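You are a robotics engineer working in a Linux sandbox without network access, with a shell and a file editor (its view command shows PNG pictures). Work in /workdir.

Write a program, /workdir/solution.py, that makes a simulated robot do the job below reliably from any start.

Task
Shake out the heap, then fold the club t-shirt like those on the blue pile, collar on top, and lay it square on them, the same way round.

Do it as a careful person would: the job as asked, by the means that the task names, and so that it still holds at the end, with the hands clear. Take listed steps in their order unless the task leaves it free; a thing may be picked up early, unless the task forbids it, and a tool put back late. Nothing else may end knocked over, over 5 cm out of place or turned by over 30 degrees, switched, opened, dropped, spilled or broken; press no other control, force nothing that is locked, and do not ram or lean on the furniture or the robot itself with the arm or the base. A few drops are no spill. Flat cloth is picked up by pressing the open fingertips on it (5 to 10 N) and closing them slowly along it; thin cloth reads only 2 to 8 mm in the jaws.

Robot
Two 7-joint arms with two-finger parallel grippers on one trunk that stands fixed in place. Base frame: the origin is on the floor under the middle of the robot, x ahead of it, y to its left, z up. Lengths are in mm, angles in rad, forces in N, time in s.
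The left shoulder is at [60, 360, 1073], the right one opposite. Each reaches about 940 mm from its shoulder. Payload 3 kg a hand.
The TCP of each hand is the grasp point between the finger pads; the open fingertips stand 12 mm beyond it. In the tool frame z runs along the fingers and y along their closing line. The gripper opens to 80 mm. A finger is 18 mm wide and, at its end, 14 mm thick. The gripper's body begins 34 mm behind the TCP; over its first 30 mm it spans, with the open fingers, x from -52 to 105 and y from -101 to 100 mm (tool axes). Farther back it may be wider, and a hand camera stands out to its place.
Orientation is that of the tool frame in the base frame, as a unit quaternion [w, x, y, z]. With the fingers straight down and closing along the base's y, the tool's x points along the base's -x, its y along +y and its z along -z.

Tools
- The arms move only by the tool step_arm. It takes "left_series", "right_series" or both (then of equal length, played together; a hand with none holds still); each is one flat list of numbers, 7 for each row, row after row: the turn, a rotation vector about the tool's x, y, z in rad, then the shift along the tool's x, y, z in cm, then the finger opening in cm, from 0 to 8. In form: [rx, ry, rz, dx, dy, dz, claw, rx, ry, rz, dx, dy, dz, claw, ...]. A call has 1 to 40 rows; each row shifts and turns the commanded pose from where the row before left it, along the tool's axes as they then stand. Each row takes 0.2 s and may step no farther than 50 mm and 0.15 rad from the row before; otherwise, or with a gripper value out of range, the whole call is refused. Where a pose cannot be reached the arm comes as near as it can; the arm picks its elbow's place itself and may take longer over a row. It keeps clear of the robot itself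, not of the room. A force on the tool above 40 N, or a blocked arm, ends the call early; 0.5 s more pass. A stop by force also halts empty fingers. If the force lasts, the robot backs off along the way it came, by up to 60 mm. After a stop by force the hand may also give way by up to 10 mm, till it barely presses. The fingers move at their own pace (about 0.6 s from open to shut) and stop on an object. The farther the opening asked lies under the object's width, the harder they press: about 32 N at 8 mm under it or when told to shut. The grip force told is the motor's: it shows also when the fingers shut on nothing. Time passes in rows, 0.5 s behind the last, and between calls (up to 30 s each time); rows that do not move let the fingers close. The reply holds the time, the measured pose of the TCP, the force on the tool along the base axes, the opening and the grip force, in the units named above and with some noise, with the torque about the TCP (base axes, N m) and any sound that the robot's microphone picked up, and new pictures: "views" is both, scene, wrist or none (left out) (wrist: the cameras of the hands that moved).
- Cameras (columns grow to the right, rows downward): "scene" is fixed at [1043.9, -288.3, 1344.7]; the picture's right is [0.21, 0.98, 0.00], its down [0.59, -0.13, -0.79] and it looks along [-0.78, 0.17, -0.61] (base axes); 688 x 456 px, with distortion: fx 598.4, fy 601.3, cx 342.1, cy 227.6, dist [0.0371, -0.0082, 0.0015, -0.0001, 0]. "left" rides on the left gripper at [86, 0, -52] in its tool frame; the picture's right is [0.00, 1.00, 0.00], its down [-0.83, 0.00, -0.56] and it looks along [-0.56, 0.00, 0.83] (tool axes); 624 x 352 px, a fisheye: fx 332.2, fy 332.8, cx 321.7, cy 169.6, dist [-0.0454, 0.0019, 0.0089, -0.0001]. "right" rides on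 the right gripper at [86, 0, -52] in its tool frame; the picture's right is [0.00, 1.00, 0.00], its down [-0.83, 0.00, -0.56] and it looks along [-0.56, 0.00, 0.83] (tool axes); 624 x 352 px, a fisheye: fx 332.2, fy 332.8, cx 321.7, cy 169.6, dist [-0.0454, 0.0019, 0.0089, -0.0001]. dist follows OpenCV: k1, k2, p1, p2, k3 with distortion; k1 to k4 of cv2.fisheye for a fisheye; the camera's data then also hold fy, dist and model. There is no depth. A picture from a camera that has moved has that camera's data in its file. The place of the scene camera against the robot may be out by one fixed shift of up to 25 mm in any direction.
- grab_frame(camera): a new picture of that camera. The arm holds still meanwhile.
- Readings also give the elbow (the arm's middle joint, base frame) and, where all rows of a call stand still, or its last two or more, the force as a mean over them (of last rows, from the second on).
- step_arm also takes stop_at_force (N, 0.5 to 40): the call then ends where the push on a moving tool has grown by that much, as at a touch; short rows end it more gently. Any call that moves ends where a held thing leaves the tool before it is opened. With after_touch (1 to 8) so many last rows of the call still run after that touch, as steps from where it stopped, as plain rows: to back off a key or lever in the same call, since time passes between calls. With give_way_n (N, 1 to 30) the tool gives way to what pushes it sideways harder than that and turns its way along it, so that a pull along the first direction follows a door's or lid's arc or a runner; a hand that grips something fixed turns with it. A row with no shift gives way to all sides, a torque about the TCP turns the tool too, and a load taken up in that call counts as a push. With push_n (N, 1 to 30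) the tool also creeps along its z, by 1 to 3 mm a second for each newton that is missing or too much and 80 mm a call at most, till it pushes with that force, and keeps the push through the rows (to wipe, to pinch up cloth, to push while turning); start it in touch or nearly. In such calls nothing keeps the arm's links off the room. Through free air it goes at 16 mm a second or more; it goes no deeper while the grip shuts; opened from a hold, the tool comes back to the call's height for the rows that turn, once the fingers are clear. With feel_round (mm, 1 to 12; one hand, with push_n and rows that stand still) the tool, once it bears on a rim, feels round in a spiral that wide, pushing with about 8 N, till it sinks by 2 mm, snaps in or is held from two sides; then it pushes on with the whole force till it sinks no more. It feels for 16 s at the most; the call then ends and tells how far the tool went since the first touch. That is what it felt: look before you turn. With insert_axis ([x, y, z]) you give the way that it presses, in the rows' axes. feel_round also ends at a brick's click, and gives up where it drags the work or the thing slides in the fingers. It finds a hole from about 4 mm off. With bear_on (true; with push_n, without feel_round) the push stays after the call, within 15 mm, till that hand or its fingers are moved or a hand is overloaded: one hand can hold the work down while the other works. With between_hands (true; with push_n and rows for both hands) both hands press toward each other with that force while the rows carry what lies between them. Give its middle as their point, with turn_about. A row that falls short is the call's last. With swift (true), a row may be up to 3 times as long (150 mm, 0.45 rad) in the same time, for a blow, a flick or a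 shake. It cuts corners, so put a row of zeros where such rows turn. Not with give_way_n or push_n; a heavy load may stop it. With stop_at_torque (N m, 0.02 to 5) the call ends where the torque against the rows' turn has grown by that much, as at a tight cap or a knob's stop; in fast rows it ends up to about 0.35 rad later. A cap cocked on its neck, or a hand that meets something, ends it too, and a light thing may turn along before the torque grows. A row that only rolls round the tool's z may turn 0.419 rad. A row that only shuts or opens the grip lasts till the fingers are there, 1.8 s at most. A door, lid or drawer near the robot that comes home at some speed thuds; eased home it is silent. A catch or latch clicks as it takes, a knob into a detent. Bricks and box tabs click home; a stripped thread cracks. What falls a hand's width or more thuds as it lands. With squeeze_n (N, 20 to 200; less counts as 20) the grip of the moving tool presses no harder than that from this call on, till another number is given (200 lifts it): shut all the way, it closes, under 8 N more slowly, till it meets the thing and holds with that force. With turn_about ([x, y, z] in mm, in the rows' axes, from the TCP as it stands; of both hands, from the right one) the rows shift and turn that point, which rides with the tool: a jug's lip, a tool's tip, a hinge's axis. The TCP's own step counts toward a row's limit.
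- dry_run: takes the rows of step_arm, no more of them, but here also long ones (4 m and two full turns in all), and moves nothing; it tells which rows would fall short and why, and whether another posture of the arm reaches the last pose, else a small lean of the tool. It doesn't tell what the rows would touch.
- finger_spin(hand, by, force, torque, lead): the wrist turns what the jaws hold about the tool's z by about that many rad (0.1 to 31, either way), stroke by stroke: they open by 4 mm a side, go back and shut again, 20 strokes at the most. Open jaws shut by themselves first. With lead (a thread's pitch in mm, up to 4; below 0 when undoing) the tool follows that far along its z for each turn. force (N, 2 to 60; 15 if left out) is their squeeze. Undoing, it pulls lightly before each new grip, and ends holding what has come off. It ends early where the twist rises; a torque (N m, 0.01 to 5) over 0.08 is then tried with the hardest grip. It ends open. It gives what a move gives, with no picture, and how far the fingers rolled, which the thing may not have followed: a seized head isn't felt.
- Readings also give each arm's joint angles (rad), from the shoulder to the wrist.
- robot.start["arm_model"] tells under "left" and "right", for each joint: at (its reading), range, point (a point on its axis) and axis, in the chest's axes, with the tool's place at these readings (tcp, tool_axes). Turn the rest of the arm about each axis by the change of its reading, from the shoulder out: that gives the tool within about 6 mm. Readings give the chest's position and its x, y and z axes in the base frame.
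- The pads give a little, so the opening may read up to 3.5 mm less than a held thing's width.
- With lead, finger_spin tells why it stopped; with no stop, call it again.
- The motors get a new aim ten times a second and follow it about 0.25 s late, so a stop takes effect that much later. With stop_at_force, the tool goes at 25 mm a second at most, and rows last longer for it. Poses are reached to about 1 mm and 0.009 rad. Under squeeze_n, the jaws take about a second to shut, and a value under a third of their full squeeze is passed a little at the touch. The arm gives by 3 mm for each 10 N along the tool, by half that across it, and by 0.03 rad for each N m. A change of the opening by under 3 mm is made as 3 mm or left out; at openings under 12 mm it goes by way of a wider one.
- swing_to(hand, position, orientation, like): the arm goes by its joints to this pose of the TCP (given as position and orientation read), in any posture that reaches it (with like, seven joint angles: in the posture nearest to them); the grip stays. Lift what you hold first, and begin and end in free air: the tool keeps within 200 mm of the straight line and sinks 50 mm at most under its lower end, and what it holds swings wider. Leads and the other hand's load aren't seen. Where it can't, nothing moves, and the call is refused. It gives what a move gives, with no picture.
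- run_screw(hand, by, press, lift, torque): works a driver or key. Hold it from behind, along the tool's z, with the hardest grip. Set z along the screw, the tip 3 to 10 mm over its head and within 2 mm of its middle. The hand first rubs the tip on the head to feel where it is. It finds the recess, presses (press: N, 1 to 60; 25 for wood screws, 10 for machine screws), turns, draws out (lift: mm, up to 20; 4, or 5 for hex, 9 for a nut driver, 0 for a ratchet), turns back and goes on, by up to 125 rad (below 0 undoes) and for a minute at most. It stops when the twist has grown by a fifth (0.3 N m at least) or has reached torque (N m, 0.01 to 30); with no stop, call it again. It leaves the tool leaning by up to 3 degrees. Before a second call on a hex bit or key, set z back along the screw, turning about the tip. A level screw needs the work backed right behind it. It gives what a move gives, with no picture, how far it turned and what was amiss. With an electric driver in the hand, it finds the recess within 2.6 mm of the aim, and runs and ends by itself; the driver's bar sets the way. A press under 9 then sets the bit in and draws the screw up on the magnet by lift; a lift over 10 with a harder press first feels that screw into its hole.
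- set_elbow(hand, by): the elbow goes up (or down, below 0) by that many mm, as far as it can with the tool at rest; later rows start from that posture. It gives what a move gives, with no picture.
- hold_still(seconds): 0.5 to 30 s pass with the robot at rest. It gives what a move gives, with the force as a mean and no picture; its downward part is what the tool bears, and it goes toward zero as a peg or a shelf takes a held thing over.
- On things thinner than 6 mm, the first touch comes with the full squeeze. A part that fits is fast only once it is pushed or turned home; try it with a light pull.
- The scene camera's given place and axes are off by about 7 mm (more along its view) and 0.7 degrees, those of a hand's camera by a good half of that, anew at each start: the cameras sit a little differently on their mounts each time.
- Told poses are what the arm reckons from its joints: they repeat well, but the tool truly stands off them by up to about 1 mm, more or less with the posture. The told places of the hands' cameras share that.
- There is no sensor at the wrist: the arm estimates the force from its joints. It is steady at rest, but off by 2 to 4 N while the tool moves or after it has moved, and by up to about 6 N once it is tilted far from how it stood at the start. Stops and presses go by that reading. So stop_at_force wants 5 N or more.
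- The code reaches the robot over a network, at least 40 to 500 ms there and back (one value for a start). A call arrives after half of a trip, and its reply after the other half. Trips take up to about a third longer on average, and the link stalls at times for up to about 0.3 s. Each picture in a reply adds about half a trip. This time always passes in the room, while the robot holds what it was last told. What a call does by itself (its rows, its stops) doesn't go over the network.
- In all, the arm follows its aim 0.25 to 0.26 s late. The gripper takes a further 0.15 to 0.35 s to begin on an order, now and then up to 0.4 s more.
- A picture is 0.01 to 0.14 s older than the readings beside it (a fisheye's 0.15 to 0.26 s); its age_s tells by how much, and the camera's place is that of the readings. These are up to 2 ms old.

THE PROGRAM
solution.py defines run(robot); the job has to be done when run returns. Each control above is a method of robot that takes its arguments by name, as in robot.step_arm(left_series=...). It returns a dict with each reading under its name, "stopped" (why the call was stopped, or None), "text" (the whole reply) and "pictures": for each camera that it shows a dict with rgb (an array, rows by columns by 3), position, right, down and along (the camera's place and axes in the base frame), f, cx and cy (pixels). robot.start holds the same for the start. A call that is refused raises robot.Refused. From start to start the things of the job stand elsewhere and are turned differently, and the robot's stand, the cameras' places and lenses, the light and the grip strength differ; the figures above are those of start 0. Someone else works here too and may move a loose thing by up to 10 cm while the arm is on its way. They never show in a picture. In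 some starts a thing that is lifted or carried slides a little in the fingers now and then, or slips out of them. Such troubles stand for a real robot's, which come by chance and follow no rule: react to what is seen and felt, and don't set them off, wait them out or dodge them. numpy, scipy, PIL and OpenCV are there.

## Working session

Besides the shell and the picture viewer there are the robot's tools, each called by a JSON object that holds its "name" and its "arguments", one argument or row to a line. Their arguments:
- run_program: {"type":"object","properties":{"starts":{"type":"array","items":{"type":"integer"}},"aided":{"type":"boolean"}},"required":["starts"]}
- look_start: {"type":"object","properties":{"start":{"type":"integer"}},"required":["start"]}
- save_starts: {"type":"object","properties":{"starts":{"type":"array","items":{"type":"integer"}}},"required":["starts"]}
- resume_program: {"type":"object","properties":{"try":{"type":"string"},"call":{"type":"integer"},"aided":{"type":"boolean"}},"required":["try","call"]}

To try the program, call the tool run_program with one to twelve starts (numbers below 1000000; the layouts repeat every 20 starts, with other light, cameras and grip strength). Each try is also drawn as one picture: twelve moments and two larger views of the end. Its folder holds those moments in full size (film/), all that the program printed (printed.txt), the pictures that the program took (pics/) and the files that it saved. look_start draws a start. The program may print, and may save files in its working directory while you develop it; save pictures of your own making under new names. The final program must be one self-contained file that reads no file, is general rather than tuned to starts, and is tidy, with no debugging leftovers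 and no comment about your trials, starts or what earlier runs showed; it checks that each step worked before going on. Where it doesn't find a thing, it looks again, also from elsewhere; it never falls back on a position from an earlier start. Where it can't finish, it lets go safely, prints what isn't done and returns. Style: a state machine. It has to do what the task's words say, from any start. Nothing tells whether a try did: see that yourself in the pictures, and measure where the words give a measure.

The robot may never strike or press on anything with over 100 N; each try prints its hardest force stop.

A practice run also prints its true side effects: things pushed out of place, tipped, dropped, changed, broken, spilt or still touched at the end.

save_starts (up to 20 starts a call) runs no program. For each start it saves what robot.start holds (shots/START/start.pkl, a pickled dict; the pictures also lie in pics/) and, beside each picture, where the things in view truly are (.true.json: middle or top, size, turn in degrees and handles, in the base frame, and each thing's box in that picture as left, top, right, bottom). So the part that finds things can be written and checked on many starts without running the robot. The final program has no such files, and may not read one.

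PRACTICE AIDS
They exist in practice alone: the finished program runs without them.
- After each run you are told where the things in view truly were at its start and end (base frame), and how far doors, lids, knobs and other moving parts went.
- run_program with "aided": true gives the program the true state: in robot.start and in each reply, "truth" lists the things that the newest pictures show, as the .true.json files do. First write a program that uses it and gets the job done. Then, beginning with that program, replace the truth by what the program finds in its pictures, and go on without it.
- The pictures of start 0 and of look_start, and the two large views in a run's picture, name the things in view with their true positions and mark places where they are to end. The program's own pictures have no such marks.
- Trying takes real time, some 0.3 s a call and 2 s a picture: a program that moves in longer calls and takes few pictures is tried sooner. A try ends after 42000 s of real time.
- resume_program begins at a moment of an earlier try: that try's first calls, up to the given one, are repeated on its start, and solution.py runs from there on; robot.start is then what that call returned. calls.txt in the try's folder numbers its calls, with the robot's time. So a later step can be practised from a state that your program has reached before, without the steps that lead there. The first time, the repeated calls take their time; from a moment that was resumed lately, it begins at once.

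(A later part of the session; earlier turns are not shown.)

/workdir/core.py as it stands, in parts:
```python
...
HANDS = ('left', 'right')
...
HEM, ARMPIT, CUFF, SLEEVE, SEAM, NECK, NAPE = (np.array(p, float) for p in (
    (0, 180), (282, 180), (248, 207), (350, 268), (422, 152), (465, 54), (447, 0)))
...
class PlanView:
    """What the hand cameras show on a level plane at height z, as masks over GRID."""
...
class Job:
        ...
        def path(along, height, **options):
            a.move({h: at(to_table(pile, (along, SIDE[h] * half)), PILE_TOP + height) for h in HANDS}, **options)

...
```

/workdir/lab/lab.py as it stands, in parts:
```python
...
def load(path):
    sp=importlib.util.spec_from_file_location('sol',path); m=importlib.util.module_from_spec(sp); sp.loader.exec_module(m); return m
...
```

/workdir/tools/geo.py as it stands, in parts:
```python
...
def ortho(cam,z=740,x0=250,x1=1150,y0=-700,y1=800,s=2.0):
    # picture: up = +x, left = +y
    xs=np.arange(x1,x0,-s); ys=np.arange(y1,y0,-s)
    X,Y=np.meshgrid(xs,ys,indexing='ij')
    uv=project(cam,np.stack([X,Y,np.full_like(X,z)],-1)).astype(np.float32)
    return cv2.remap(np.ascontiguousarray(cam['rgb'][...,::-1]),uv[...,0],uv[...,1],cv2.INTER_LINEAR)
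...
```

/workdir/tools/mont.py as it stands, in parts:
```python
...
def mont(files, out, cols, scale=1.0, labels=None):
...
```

```bash
cd /workdir && cat > lab/dry.py <<'EOF'
import json,re,collections,sys
D=json.load(open(sys.argv[1])); T=collections.defaultdict(dict); why=collections.Counter()
for y,fyaw,fl,nyaw,nl,n,text in D:
    R=[(int(k),w) for k,w in re.findall(r'\(row (\d+): ([^;]*);',text)]
    if not R: s=' 130' if 'every row' in text else '   ?'
    else:
        k,w=min(R); why[w]+=1; s=(f'{250-10*(k-n-2):3d}' if k>n+1 else '---')+('m' if 'other arm' in w else 's' if 'stretched' in w else 'j')
    T[y,fyaw,fl][nyaw,nl]=s
print(why); K=sorted({k for v in T.values() for k in v}); print(' '*16,*[f'{a}/{b}'.rjust(6) for a,b in K])
for k in sorted(T): print(str(k).ljust(16),*[T[k].get(q,'').rjust(6) for q in K])
EOF
python3 lab/dry.py runs/008_start0/dry.json; python3 -c "
import json; D=json.load(open('runs/008_start0/dry.json')); print(D[5],D[100],D[300],sep='\n')"
```

```text
Counter({'the arm would meet the other arm': 276, 'joint 7 at its end (1 is at the shoulder)': 162, 'joint 2, 7 at its end (1 is at the shoulder)': 75, 'joint 1, 2 at its end (1 is at the shoulder)': 1})
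                  -30/0 -30/20 -30/38    0/0   0/20   0/38   25/0  25/20  25/38
(-200, -180, -12)   ---j   ---j   ---j   ---j   ---j   ---j   ---j   ---j   ---j
(-200, -180, 0)    ---j   ---j   ---j   ---j   ---j   ---j   ---j   ---j   ---j
(-200, -180, 18)   ---j   ---j   ---j   ---j   ---j   ---j   ---j   ---j   ---j
(-200, -160, -12)   ---j   ---j   ---j   ---j   ---j   ---j   ---j   ---j   ---j
(-200, -160, 0)    ---j   ---j   ---j   ---j   ---j   ---j   ---j   ---j   ---j
(-200, -160, 18)   ---j   ---j   ---j   ---j   ---j   ---j   ---j   ---j   ---j
(-200, -20, -12)   160m    130    130   160m    130    130   160m    130    130
(-200, -20, 0)     210m   150m    130   210m    130    130   210m    130    130
(-200, -20, 18)    ---m   230m   180m   ---m   220m   180m   ---m   230m   170m
(-200, 0, -12)     160m    130    130   160m    130    130   160m    130    130
(-200, 0, 0)       220m   150m    130   220m    130    130   220m    130    130
(-200, 0, 18)      ---m   230m   180m   ---m   230m   180m   ---m   230m   180m
(-200, 20, -12)    170m    130    130   170m    130    130   170m    130    130
(-200, 20, 0)      220m   160m    130   220m    130    130   220m    130    130
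(-200, 20, 18)     ---m   230m   170m   ---m   220m   170m   ---m   220m   160m
(-120, -180, -12)   ---j   ---j   ---j   ---j   ---j   ---j   ---j   ---j   ---j
(-120, -180, 0)    ---j   ---j   ---j   ---j   ---j   ---j   ---j   ---j   ---j
(-120, -180, 18)   ---j   ---j   ---j   ---j   ---j   ---j   ---j   ---j   ---j
(-120, -160, -12)   ---j   ---j   ---j   ---j   ---j   ---j   ---j   ---j   ---j
(-120, -160, 0)    ---j   ---j   ---j   ---j   ---j   ---j   ---j   ---j   ---j
(-120, -160, 18)   ---j   ---j   ---j   ---j   ---j   ---j   ---j   ---j   ---j
(-120, -135, -12)   ---j   ---m   ---m   ---j   ---m   ---m   ---j   ---m   ---m
(-120, -135, 0)    ---m   ---m    130   ---m   ---m   ---m   ---m   ---m   ---m
(-120, -135, 18)   ---m   ---m    130   ---m    130   ---j   ---m    130    130
(-120, -20, -12)   180m    130    130   180m    130    130   180m    130    130
(-120, -20, 0)     230m   160m    130   230m    130    130   230m    130    130
(-120, -20, 18)    ---m   220m   170m   ---m   220m   170m   ---m   220m   170m
(-120, 0, -12)     180m    130    130   180m    130    130   180m    130    130
(-120, 0, 0)       230m   160m    130   230m    130    130   230m    130    130
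(-120, 0, 18)      ---m   220m   180m   ---m   230m   180m   ---m   230m   190m
(-120, 20, -12)    190m    130    130   190m    130    130   190m    130    130
(-120, 20, 0)      230m   160m    130   230m   150m    130   230m    130    130
(-120, 20, 18)     ---m   220m   170m   ---m   220m   170m   ---m   230m   180m
(-120, 45, -12)    210m    130    130   210m    130    130   210m    130    130
(-120, 45, 0)      230m   160m    130   230m   160m    130   230m    130    130
(-120, 45, 18)     ---m   200m    130   ---m   200m   150m   ---m   210m   150m
(0, -180, -12)     ---j   ---j   ---j   ---j   ---j   ---j   ---j   ---j   ---j
(0, -180, 0)       ---j   ---j   ---j   ---j   ---j   ---j   ---j   ---j   ---j
(0, -180, 18)      ---j   ---j   ---j   ---j   ---j   ---j   ---j   ---j   ---j
(0, -160, -12)     ---j   ---j   ---j   ---j   ---j   ---j   ---j   ---j   ---j
(0, -160, 0)       ---j   ---j   ---j   ---j   ---j   ---j   ---j   ---j   ---j
(0, -160, 18)      ---j   ---j   ---j   ---j   ---j   ---j   ---j   ---j   ---j
(0, -135, -12)     ---j   ---j   ---j   ---j   ---j   ---j   ---j   ---j   ---j
(0, -135, 0)       ---j   ---j   ---j   ---j   ---j   ---j   ---j   ---j   ---j
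(0, -135, 18)      ---m   ---m    130   ---m   ---m    130   ---m   ---m   ---m
(0, -20, -12)      190m    130    130   190m    130    130   190m    130    130
(0, -20, 0)        240m   160m    130   240m   160m    130   240m   150m    130
(0, -20, 18)       ---m   210m   160m   ---m   210m   170m   ---m   220m   170m
(0, 0, -12)        190m    130    130   190m    130    130   190m    130    130
(0, 0, 0)          230m   160m    130   230m   160m    130   230m   160m    130
(0, 0, 18)         ---m   210m   150m   ---m   210m   170m   ---m   230m   180m
(0, 20, -12)       200m    130    130   200m    130    130   200m    130    130
(0, 20, 0)         230m   160m    130   230m   160m    130   230m   160m    130
(0, 20, 18)        ---m   200m    130   ---m   210m   160m   ---m   220m   180m
(0, 45, -12)       210m    130    130   210m    130    130   210m    130    130
(0, 45, 0)         230m   150m    130   230m   150m    130   230m   160m    130
(0, 45, 18)        250m   180m    130   250m   200m    130   250m   210m   160m
(120, -160, 0)     ---j   ---j   ---j   ---j   ---j   ---j   ---j   ---j   ---j
(120, -160, 18)    ---j   ---j   ---j   ---j   ---j   ---j   ---j   ---j   ---j
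(120, -135, 0)     ---j   ---j   ---j   ---j   ---j   ---j   ---j   ---j   ---j
(120, -135, 18)    ---j   ---j   ---j   ---j   ---j   ---j   ---j   ---j   ---j
(120, 0, 0)        220m   150m    130   220m   160m    130   220m   170m    130
(120, 0, 18)       ---m   200m   160m   ---m   210m   160m   ---m   220m   180m
(120, 20, 0)       220m   150m    130   220m   150m    130   220m   160m    130
(120, 20, 18)      250m   180m   160m   250m   200m   150m   ---m   210m   180m
(120, 45, 0)       220m   150m    130   220m   150m    130   220m   160m    130
(120, 45, 18)      240m   150m    130   240m   180m    130   240m   200m   160m
(200, -160, 18)    ---j   ---j   ---j   ---j   ---j   ---j   ---j   ---j   ---j
(200, -135, 18)    ---j   ---j   ---j   ---j   ---j   ---j   ---j   ---j   ---j
(200, 0, 18)       ---m   240m   190m   ---m   210m   160m   ---m   220m   180m
(200, 20, 18)      250m   220m   170m   250m   200m   150m   250m   210m   170m
(200, 45, 18)      230m   210m   150m   230m   180m    130   240m   190m   160m
[-200, 0, -12, 0, 38, 9, 'every row is in reach']
[-120, 0, 18, -30, 20, 7, 'left hand would fall short: row 12, 13, 14, 15, 16, 17, 18, 19 (row 12: the arm would meet the other arm; short by 12.0 mm and 0.0 rad; another posture of the arm reaches the last pose)']
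[120, 0, 0, 0, 0, 6, 'left hand would fall short: row 11, 12, 13, 14, 15, 16, 17, 18 (row 11: the arm would meet the other arm; short by 12.0 mm and 0.0 rad; another posture of the arm reaches the last pose)']
```

```bash
cd /workdir
cat > lab/masks.py <<'EOF'
import sys; sys.path[:0]=['/workdir','/workdir/tools']
from core import *; import geo; from mont import mont
def show(cams,z,x=(380,960),y=(-450,450)):
    v=PlanView(cams,z); im=geo.ortho(cams[0],z,300-2,1100-2,-620-2,820-2,2.)
    if len(cams)>1: b=geo.ortho(cams[1],z,300-2,1100-2,-620-2,820-2,2.); im[:,410:]=b[:,410:]
    for m,c in((v.covered,(0,255,0)),(v.blue,(0,0,255)),(v.yellow,(255,0,255))):
        cv2.drawContours(im,cv2.findContours(m[::-1,::-1].astype(np.uint8),cv2.RETR_LIST,cv2.CHAIN_APPROX_NONE)[0],-1,c,1)
    return im[(1100-x[1])//2:(1100-x[0])//2,(820-y[1])//2:(820-y[0])//2]
if __name__=='__main__':
    I=[show([geo.load(f'/workdir/runs/006_start{s}/pics/{k}_{h}.png') for h in HANDS],745) for s,k in((18,'007'),(18,'027'),(18,'039'),(11,'007'),(11,'017'),(11,'029'),(11,'039'),(11,'048'))]
    I+=[show([geo.load(f'/workdir/shots/{s}/pics/000_left.png')],755) for s in range(0,12)]
    mont(I,'/workdir/view/a.png',4,1)
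EOF
python3 lab/masks.py
```

```text
(no output)
```

View /workdir/view/a.png

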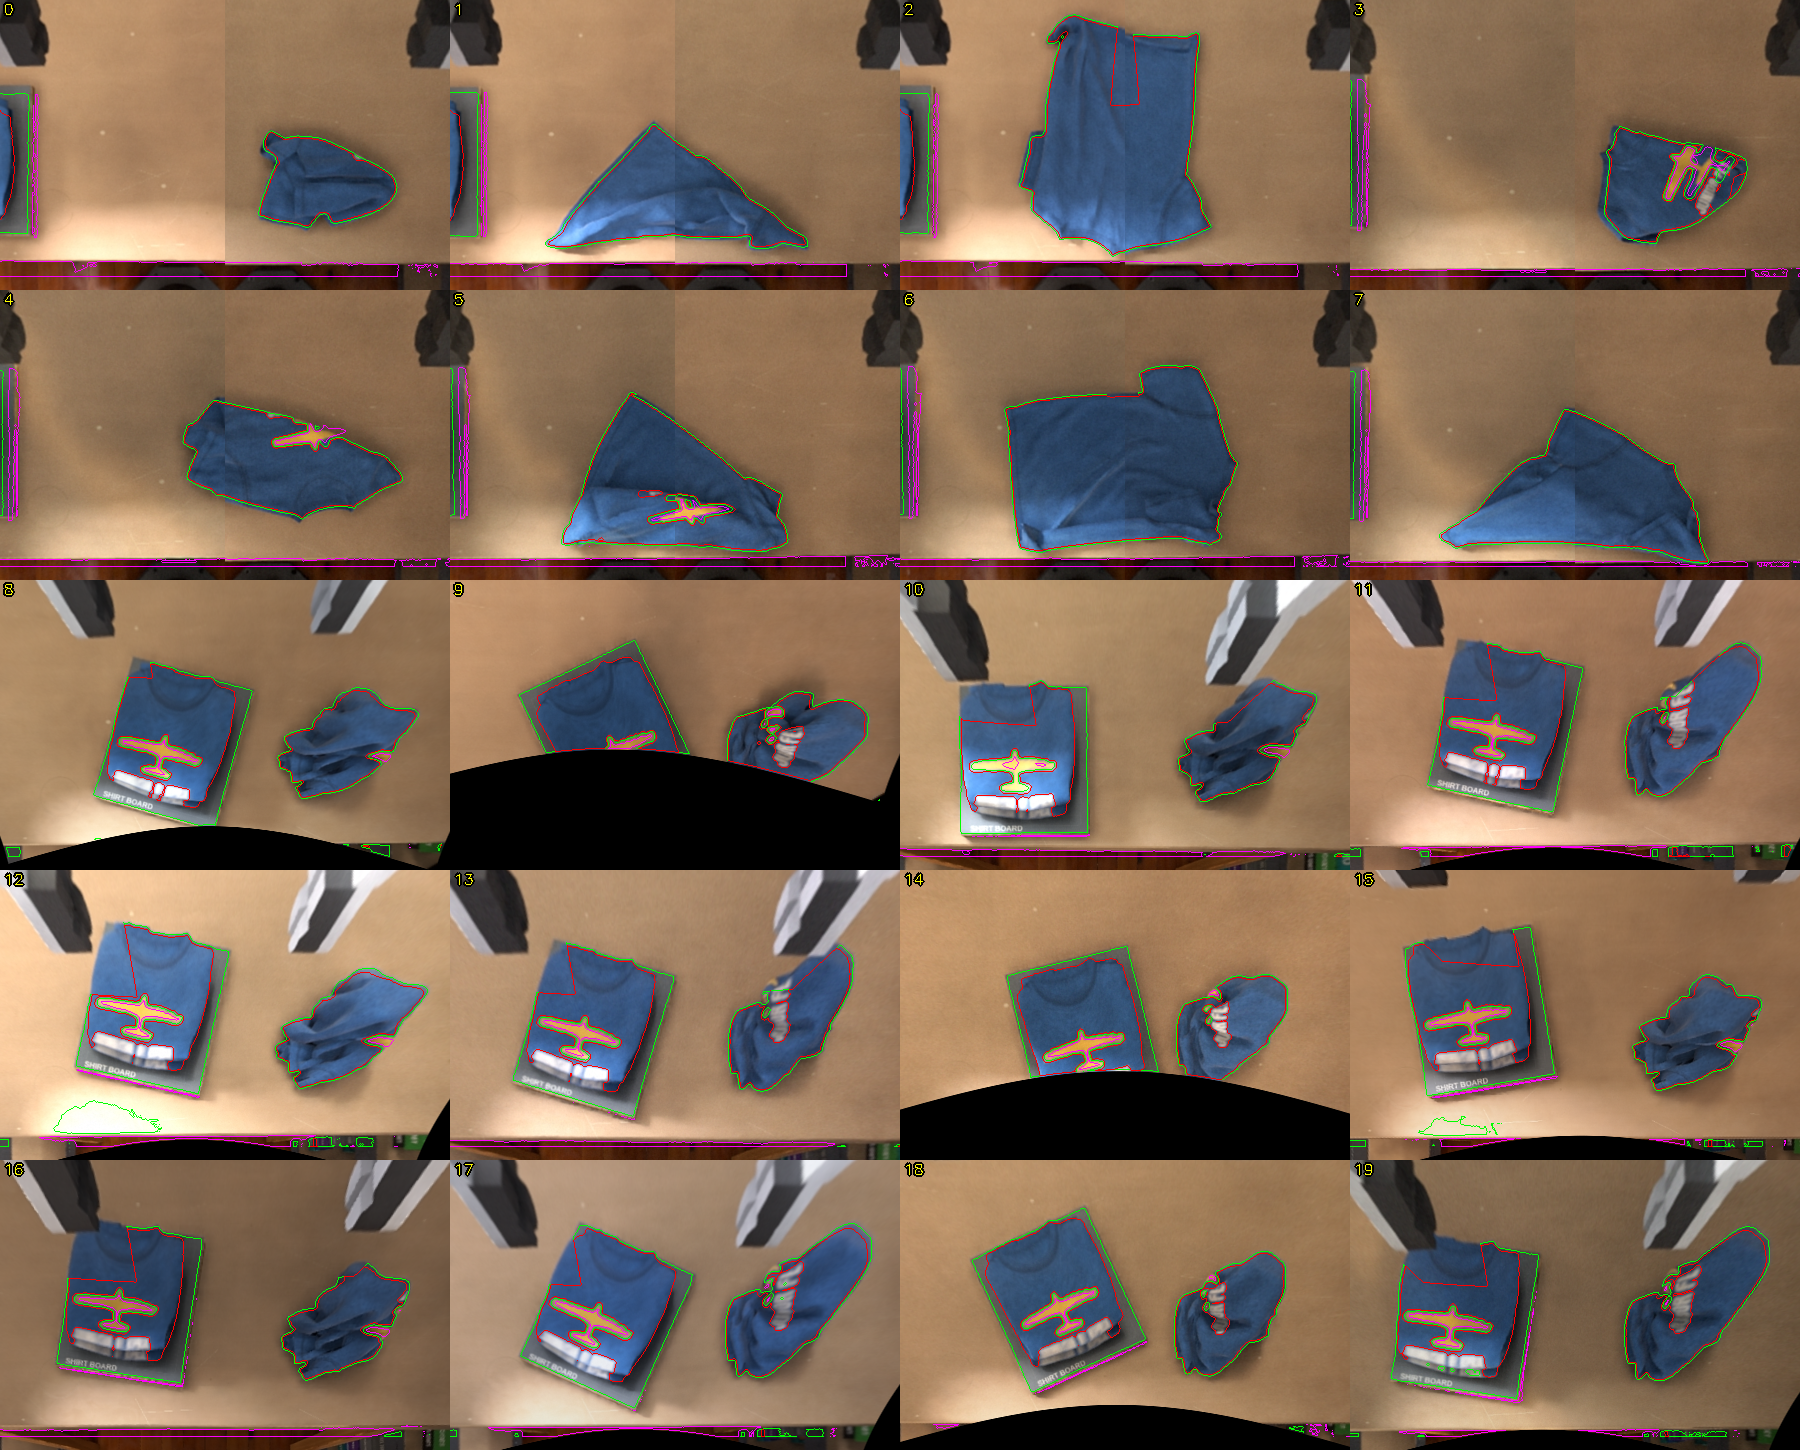

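```bash
cd /workdir; ls; ls runs tools lab sim
```

```text
core.py
dev.py
f1.txt
f2.txt
fruns
lab
meter.txt
pics
runs
shots
sim
solution.py
start0
tools
view
lab:
dry.py
e1.py
e2.py
lab.py
masks.py
strip12.npy
strip18.npy

runs:
002_start3
003_start3
004_start0
004_start1
004_start2
004_start3
005_start6
005_start9
006_start11
006_start18
007_start0
008_start0
exp006.py

sim:
cloth.py
fake.py
heaps
jit.py
kin.py
run.py

tools:
__pycache__
build.sh
geo.py
lib.py
meter.py
mont.py
tail.py
tops.py
two.sh
```

```bash
cd /workdir; sed -n 1,430p core.py
```

```text
"""Shakes out a t-shirt, folds it like those on the pile and lays it on them.

The pile's board is slid aside to free the table. The shirt is hung from its lowest corners
and laid out until it lies face down; both sides are folded in; the strip is lifted by its
shoulders and doubled onto the pile; the board is slid back. Lengths in mm, angles in degrees.
"""
import cv2
import numpy as np
from scipy.ndimage import map_coordinates
from scipy.optimize import least_squares
from scipy.spatial.transform import Rotation

HANDS = ('left', 'right')
SIDE = {'left': 1, 'right': -1}
SHOULDER = {h: np.array([60., 360. * SIDE[h], 1073.]) for h in HANDS}
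DOWN = np.diag([-1., 1., -1.])          # fingers straight down, closing along y
CAMERA = np.array([86., 0., -52.])      # a hand's camera in its tool frame
CAMERA_TILT = 34
WRIST_REACH = 680

TABLE, BOARD_TOP, PILE_TOP = 740., 755., 796.
TABLE_NEAR, TABLE_RIGHT, TABLE_LEFT = 430., -520., 730.
BOARD_SIZE, FOLDED_SIZE = (300., 260.), (244., 215.)
FOLD = FOLDED_SIZE[1] / 2               # from the shirt's middle line to a side fold
HEM_FOLD = FOLD - 10                    # the hem end is folded narrower, to lie hidden
NEAR_FOLD_X = 465.

# Half of the shirt's outline: (from the hem towards the collar, from the middle line).
HEM, ARMPIT, CUFF, SLEEVE, SEAM, NECK, NAPE = (np.array(p, float) for p in (
    (0, 180), (282, 180), (248, 207), (350, 268), (422, 152), (465, 54), (447, 0)))
OPEN_HALF = np.array([HEM, ARMPIT, CUFF, SLEEVE, SEAM, NECK, NAPE])
FOLDED_HALF = np.array([(0, HEM_FOLD), (232, FOLD), (442, FOLD), NECK, NAPE])

CELL = 2.
GX, GY = np.meshgrid(np.arange(300, 1100, CELL), np.arange(-620, 820, CELL), indexing='ij')
GRID = np.stack([GX, GY], -1)
ON_TABLE = (GX > TABLE_NEAR - 25) & (GY > TABLE_RIGHT) & (GY < TABLE_LEFT)


class Lost(Exception):
    """The cloth is not, or no longer, in a hand that should hold it."""


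class Stuck(Exception):
    """The job cannot go on."""


# ---------------------------------------------------------------- geometry

def V(*values):
    return np.array(values, float)


def norm(v):
    return np.linalg.norm(v, axis=-1)


def unit(v):
    return np.asarray(v, float) / (norm(v) + 1e-9)


def at(p, z):
    return V(p[0], p[1], z)


def heading(v):
    return np.degrees(np.arctan2(v[1], v[0]))


def towards(angle):
    return V(np.cos(np.radians(angle)), np.sin(np.radians(angle)))


def wrap(angle, middle=0., period=360.):
    return (angle - middle + period / 2) % period - period / 2 + middle


def turn(axis, angle):
    return Rotation.from_rotvec(np.asarray(axis, float) * np.radians(angle)).as_matrix()


def rotvec(R):
    return Rotation.from_matrix(R).as_rotvec()


def to_table(pose, points):
    """Points given in the frame of pose = (x, y, heading), as places on the table."""
    return pose[:2] + np.asarray(points, float) @ turn([0, 0, 1], pose[2])[:2, :2].T


def to_local(pose, points):
    return (np.asarray(points, float) - pose[:2]) @ turn([0, 0, 1], pose[2])[:2, :2]


def rectangle(size):
    return np.array([(1, 1), (-1, 1), (-1, -1), (1, -1)]) * V(*size) / 2


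def outline(left, right):
    return np.vstack([left, right[::-1] * [1, -1]])


def tool(yaw, pitch=0.):
    """Fingers down, turned by yaw; with pitch above 0 they lean away from the camera's side."""
    return turn([0, 0, 1], yaw) @ turn([0, -1, 0], pitch) @ DOWN


def in_reach(hand, p, R):
    wrist = p - 207 * R[:, 2] - SHOULDER[hand]
    along = wrist @ R[:, 2]
    return np.hypot(along, norm(wrist - along * R[:, 2]) - 88) < WRIST_REACH


def lean(hand, p, yaw):
    """Fingers down, leaning away from the shoulder no more than the reach demands."""
    axis = np.cross(unit((p - SHOULDER[hand]) * [1, 1, 0]), [0, 0, 1])
    R, step = tool(yaw), turn(axis, 2)
    for _ in range(45):
        if in_reach(hand, p, R):
            break
        R = step @ R
    return R


# ---------------------------------------------------------------- arms

class Arms:
    """Collects rows for both hands and plays them with step_arm."""

    def __init__(self, robot):
        self.robot, self.reply = robot, robot.start
        self.pose = {h: self.measured(h) for h in HANDS}
        self.yaw = {h: heading(-self.pose[h][1][:, 0]) for h in HANDS}
        self.gap = {h: 80. for h in HANDS}
        self.rows = {h: [] for h in HANDS}

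    def measured(self, hand):
        w, x, y, z = self.reply[hand + '_orientation']
        return V(*self.reply[hand + '_position']), Rotation.from_quat([x, y, z, w]).as_matrix()

    def pos(self, hand):
        return self.pose[hand][0].copy()

    def holds(self, hand):
        return self.gap[hand] == 0 and self.reply[hand + '_finger_gap'] > 0.9

    def row(self, hand, p, R):
        p0, R0 = self.pose[hand]
        self.rows[hand].append([*rotvec(R0.T @ R), *(R0.T @ (p - p0) / 10), self.gap[hand] / 10])
        self.pose[hand] = p, R

    def wait(self, hand, rows):
        for _ in range(rows):
            self.row(hand, *self.pose[hand])

    def grip(self, hands, *gaps):
        self.level()
        for h in hands:
            for self.gap[h] in gaps:
                self.wait(h, 1)

    def level(self):
        longest = max(len(rows) for rows in self.rows.values())
        for h in HANDS:
            if self.rows[h]:
                self.wait(h, longest - len(self.rows[h]))

    def line(self, hand, p, yaw, R):
        """Seven poses from the present one to p, leaning as needed, or ending in R."""
        (p0, R0), yaw0 = self.pose[hand], self.yaw[hand]
        shares = np.linspace(0, 1, 7)
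        places = p0 + np.outer(shares, p - p0)
        leans = [lean(hand, q, yaw0 + s * (yaw - yaw0)) for q, s in zip(places, shares)]
        first = rotvec(R0 @ leans[0].T)
        last = np.zeros(3) if R is None else rotvec(R @ leans[-1].T)
        extra = Rotation.from_rotvec(first + np.outer(shares, last - first))
        return places, extra * Rotation.from_matrix(leans)

    def move(self, goals, yaws=None, tools=None, step=49., rows=1):
        """Straight moves of the hands in goals, which start and arrive together."""
        yaws, tools = {**self.yaw, **(yaws or {})}, tools or {}
        if len(goals) > 1:
            longest = max(len(self.rows[h]) for h in goals)
            for h in goals:
                self.wait(h, longest - len(self.rows[h]))
        lines = {h: self.line(h, V(*p), yaws[h], tools.get(h)) for h, p in goals.items()}
        turns = {h: (Rs[:-1].inv() * Rs[1:]).as_rotvec() for h, (_, Rs) in lines.items()}
        costs = [np.maximum(norm(np.diff(lines[h][0], axis=0)) / step, norm(turns[h]) / 0.145)
                 for h in goals]
        total = np.r_[0, np.cumsum(np.max(costs, axis=0) + 1e-9)]
        rows = max(rows, int(np.ceil(total[-1] - 1e-6)))
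        for s in np.interp(np.linspace(0, total[-1], rows + 1)[1:], total, np.arange(7)):
            k = min(int(s), 5)
            for h, (places, Rs) in lines.items():
                R = Rs[k] * Rotation.from_rotvec(turns[h][k] * (s - k))
                self.row(h, places[k] + (places[k + 1] - places[k]) * (s - k), R.as_matrix())
        self.yaw = yaws

    def to(self, hand, p, yaw=None, R=None, **options):
        self.move({hand: p}, {} if yaw is None else {hand: yaw}, {hand: R}, **options)

    def play(self, views=None, **options):
        """Sends the collected rows; tells whether they all ran."""
        self.level()
        rows = {h: r for h, r in self.rows.items() if r}
        self.rows = {h: [] for h in HANDS}
        count = max(map(len, rows.values()), default=0)
        for i in range(0, count, 40):
            series = {h + '_series': np.ravel(r[i:i + 40]).tolist() for h, r in rows.items()}
            if views and i + 40 >= count:
                series['views'] = views
            self.reply = self.robot.step_arm(**series, **options)
            if self.reply['stopped']:
                break
        for h in rows:
            p, R = self.measured(h)
            astray = norm(p - self.pose[h][0]) > 10 or norm(rotvec(R.T @ self.pose[h][1])) > 0.07
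            if astray or self.reply['stopped']:
                self.pose[h] = p, R
                self.yaw[h] = wrap(heading(R[:, 1]) - 90, self.yaw[h] if astray is False else -60)
        return not self.reply['stopped']


# ---------------------------------------------------------------- vision

def project(camera, points):
    """Pixel coordinates of points in a hand's fisheye picture."""
    d = points - V(*camera['position'])
    x, y, z = (d @ V(*camera[axis]) for axis in ('right', 'down', 'along'))
    r = np.hypot(x, y) + 1e-9
    angle = np.arctan2(r, z)
    scale = angle * np.polyval([*camera['dist'][3::-1], 1], angle ** 2) / r
    u, v = camera['f'] * x * scale + camera['cx'], camera['fy'] * y * scale + camera['cy']
    return (np.where(angle < 1.25, c, -1e4).astype(np.float32) for c in (u, v))


class PlanView:
    """What the hand cameras show on a level plane at height z, as masks over GRID."""

    def __init__(self, cameras, z):
        views, votes = 0, 0
        for camera in cameras:
            u, v = project(camera, np.dstack([GX, GY, np.full_like(GX, z)]))
            rows, columns = camera['rgb'].shape[:2]
            aside = np.abs(u - camera['cx'])
            fingers = (v > 228) & (aside > 80) & (aside < 160 + 0.9 * (v - 228))
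            seen = (u > 1) & (u < columns - 2) & (v > 1) & (v < rows - 2) & ~fingers & ON_TABLE
            picture = cv2.GaussianBlur(camera['rgb'], (0, 0), 0.7)
            r, g, b = cv2.split(cv2.remap(picture, u, v, cv2.INTER_LINEAR).astype(np.float32))
            blueness = (b - r) / (b + r + 12)
            blueness -= np.percentile(blueness[seen], 35) if seen.any() else 0
            votes = votes + seen * np.array([blueness > 0.40, blueness > 0.17, blueness < -0.06])
            views = views + seen
        self.seen = views > 0
        self.blue, self.covered = (votes[:2] == views) & self.seen
        self.yellow = votes[2] > 0


def blobs(mask):
    """The connected parts of a mask with their holes filled, the largest first."""
    mask = cv2.morphologyEx(mask.astype(np.uint8), cv2.MORPH_OPEN, np.ones((3, 3)))
    contours = cv2.findContours(mask, cv2.RETR_EXTERNAL, cv2.CHAIN_APPROX_NONE)[0]
    contours = sorted(contours, key=cv2.contourArea, reverse=True)[:4]
    return [cv2.drawContours(np.zeros_like(mask), [c], 0, 1, -1) > 0 for c in contours]


def paint(polygon):
    cells = (polygon - GRID[0, 0])[:, ::-1] / CELL
    return cv2.fillPoly(np.zeros(GX.shape, np.uint8), [np.int32(np.round(cells))], 1) > 0


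def area(mask):
    return mask.sum() * CELL ** 2


def overlap(a, b):
    return (a & b).sum() / max(1, (a | b).sum())


def along_edges(polygon, spacing=6.):
    return np.vstack([np.linspace(p, q, int(norm(q - p) / spacing) + 1, endpoint=False)
                      for p, q in zip(polygon, np.roll(polygon, -1, 0))])


def edge_distance(mask):
    """A function giving the distance of table places from the mask's edge, below 0 inside."""
    outside, inside = (cv2.distanceTransform(m.astype(np.uint8), cv2.DIST_L2, 5) for m in (~mask, mask))
    field = cv2.GaussianBlur(CELL * (outside - inside), (0, 0), 1).astype(float)
    return lambda p: map_coordinates(field, ((p - GRID[0, 0]) / CELL).T, order=1, mode='nearest')


def fit_outline(polygon, mask, headings):
    """The pose (x, y, heading) in which the polygon best matches the mask."""
    coarse, half, shrink = 4 * CELL, 48, 4
    small = cv2.resize(mask.astype(np.float32), None, fx=1 / shrink, fy=1 / shrink, interpolation=cv2.INTER_AREA)
    small, middle, best = np.pad(small, half), polygon.mean(0), (-np.inf, None)
    for angle in headings:
        corners = to_table(V(0, 0, angle), polygon - middle)
        inside = np.zeros((2 * half + 1,) * 2, np.float32)
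        cv2.fillPoly(inside, [np.int32(np.round(corners[:, ::-1] / coarse + half))], 1)
        weights = 2 * inside - cv2.dilate(inside, np.ones((11, 11)))
        _, score, _, (column, row) = cv2.minMaxLoc(cv2.matchTemplate(small, weights, cv2.TM_CCORR))
        if score > best[0]:
            place = GRID[0, 0] + coarse * V(row, column) + (coarse - CELL) / 2
            best = score, V(*to_table(V(*place, angle), -middle), angle)
    distance, points = edge_distance(mask), along_edges(polygon)
    return least_squares(lambda pose: distance(to_table(pose, points)), best[1], loss='cauchy', f_scale=5.,
                         x_scale=[1, 1, 0.3], max_nfev=30).x


def corner(mask, direction, near=None):
    """The mask's outermost point in a direction, and the way from it into the cloth."""
    points = GRID[mask]
    around = points
    if near is not None:
        distance = norm(points - near)
        around = points[distance < distance.min() + 60]
    depth = around @ unit(direction)
    tip = around[depth > depth.max() - 3].mean(0)
    return tip, unit(points[norm(points - tip) < 45].mean(0) - tip)


class Shirt:
    """The shirt as it lies: its mask, and the outline that fits it best."""

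    def __init__(self, mask, view):
        self.mask, self.points = mask, GRID[mask]
        core = cv2.erode(mask.astype(np.uint8), np.ones((9, 9))) > 0
        self.face_up = area(core & view.yellow) > 250
        self.print_place = GRID[core & view.yellow].mean(0) if self.face_up else None

    def match(self, left, right, headings):
        polygon = outline(left, right)
        pose = fit_outline(polygon, self.mask, headings)
        score = overlap(paint(to_table(pose, polygon)), self.mask)
        if self.face_up and norm(to_local(pose, self.print_place) - (305, 0)) > 75:
            score -= 0.15
        return score, pose

    def misfit(self, pose, points):
        return np.abs(edge_distance(self.mask)(to_table(pose, points))).max()


# ---------------------------------------------------------------- sliding the pile

PUSHES = (90, -90, 0)       # ways of a push in the board's frame: to its left, its right, ahead


def slid(pose, way, length, swing):
    """The board's pose after a push along an arc that turns it by swing."""
    chord = length * np.sinc(swing / 360)
    course = np.radians(pose[2] + way + swing / 2)
    return np.array([pose[0] + chord * np.cos(course), pose[1] + chord * np.sin(course), pose[2] + swing])


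def next_push(pose, goal, slack, least_y):
    """The first of at most two pushes that bring the board nearest to the goal, or None."""
    way, length, bend = (a.ravel() for a in np.meshgrid(PUSHES, np.arange(0, 451, 18.), np.linspace(-1, 1, 9)))
    swing = np.degrees(length * bend / 230)
    effort = 0.5 * (length > 0) + length / 600 + np.abs(swing) / 100

    def miss(poses):
        errors = (np.abs(poses[k] - goal[k]) / slack[k] for k in range(3))
        return sum(np.maximum(e - 0.4, 0) ** 2 + 0.3 * e for e in errors)

    if (np.abs(pose - goal) < slack).all():
        return None
    first = slid(pose, way, length, swing)
    second = slid(first[:, :, None], way, length, swing)
    allowed = (length > 0) & (first[0] > 540) & (first[0] < 720) & (first[1] > least_y) & (first[1] < 545)
    cost = np.where(allowed, effort + 0.02 * np.sqrt(miss(first)) + (effort + miss(second)).min(1), np.inf)
    k = np.argmin(cost)
    return (way[k], length[k], swing[k]) if cost[k] < miss(pose) + 1 else None


# ---------------------------------------------------------------- the job

class Job:
    """Each state is a method that does one step, checks it and returns the next state."""

    def __init__(self, robot):
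        self.robot, self.arms = robot, Arms(robot)
        self.home = self.board = self.pile = None
        self.shirt = self.shirt_pose = None
        self.lifts = self.lays = self.tucks = self.placings = 0
        self.placed = False

    # ---- looking

    def aim(self, hand, target, height=525.):
        a = self.arms
        radial = unit(target - SHOULDER[hand][:2])
        yaw = 0.6 * heading(radial)
        for back in range(60, 400, 15):
            R = tool(yaw, np.degrees(np.arctan2(back, height)) - CAMERA_TILT)
            p = at(target - back * towards(yaw), TABLE + height) - R @ CAMERA
            if in_reach(hand, p, R):
                break
        a.gap[hand] = 80.
        return p, yaw, R

    def look(self, targets, height=525.):
        a = self.arms
        poses = {h: self.aim(h, V(*target), height) for h, target in targets.items()}
        a.move(*({h: pose[k] for h, pose in poses.items()} for k in range(3)))
        for h in targets:
            a.wait(h, 1)
        if not a.play(views='wrist'):
            raise Lost('a hand was stopped on its way up')
        return [a.reply['pictures'][h] for h in targets]

    def rest(self, hand):
        self.arms.to(hand, (450, 420 * SIDE[hand], 1130), 0)

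    def see_pile(self):
        """Finds the board and the pile on it, looking from several places if need be."""
        guess = V(640, 150) if self.board is None else self.board[:2]
        for shift in ((0, 0), (0, 0), (0, 150), (0, -120), (80, 0), (0, 300)):
            target = np.clip(guess + shift, (520, -40), (800, 560))
            cameras = self.look({'left': target}, 500.)
            view = PlanView(cameras, BOARD_TOP)
            board = fit_outline(rectangle(BOARD_SIZE), view.covered, range(-90, 90, 10))
            face = paint(to_table(board, rectangle(BOARD_SIZE)))
            fits = np.abs(edge_distance(view.covered & view.seen)(
                to_table(board, along_edges(rectangle(BOARD_SIZE))))) < 7
            if fits.mean() < 0.55:
                continue
            guess = board[:2]
            if norm(guess - target) > 110:
                continue
```

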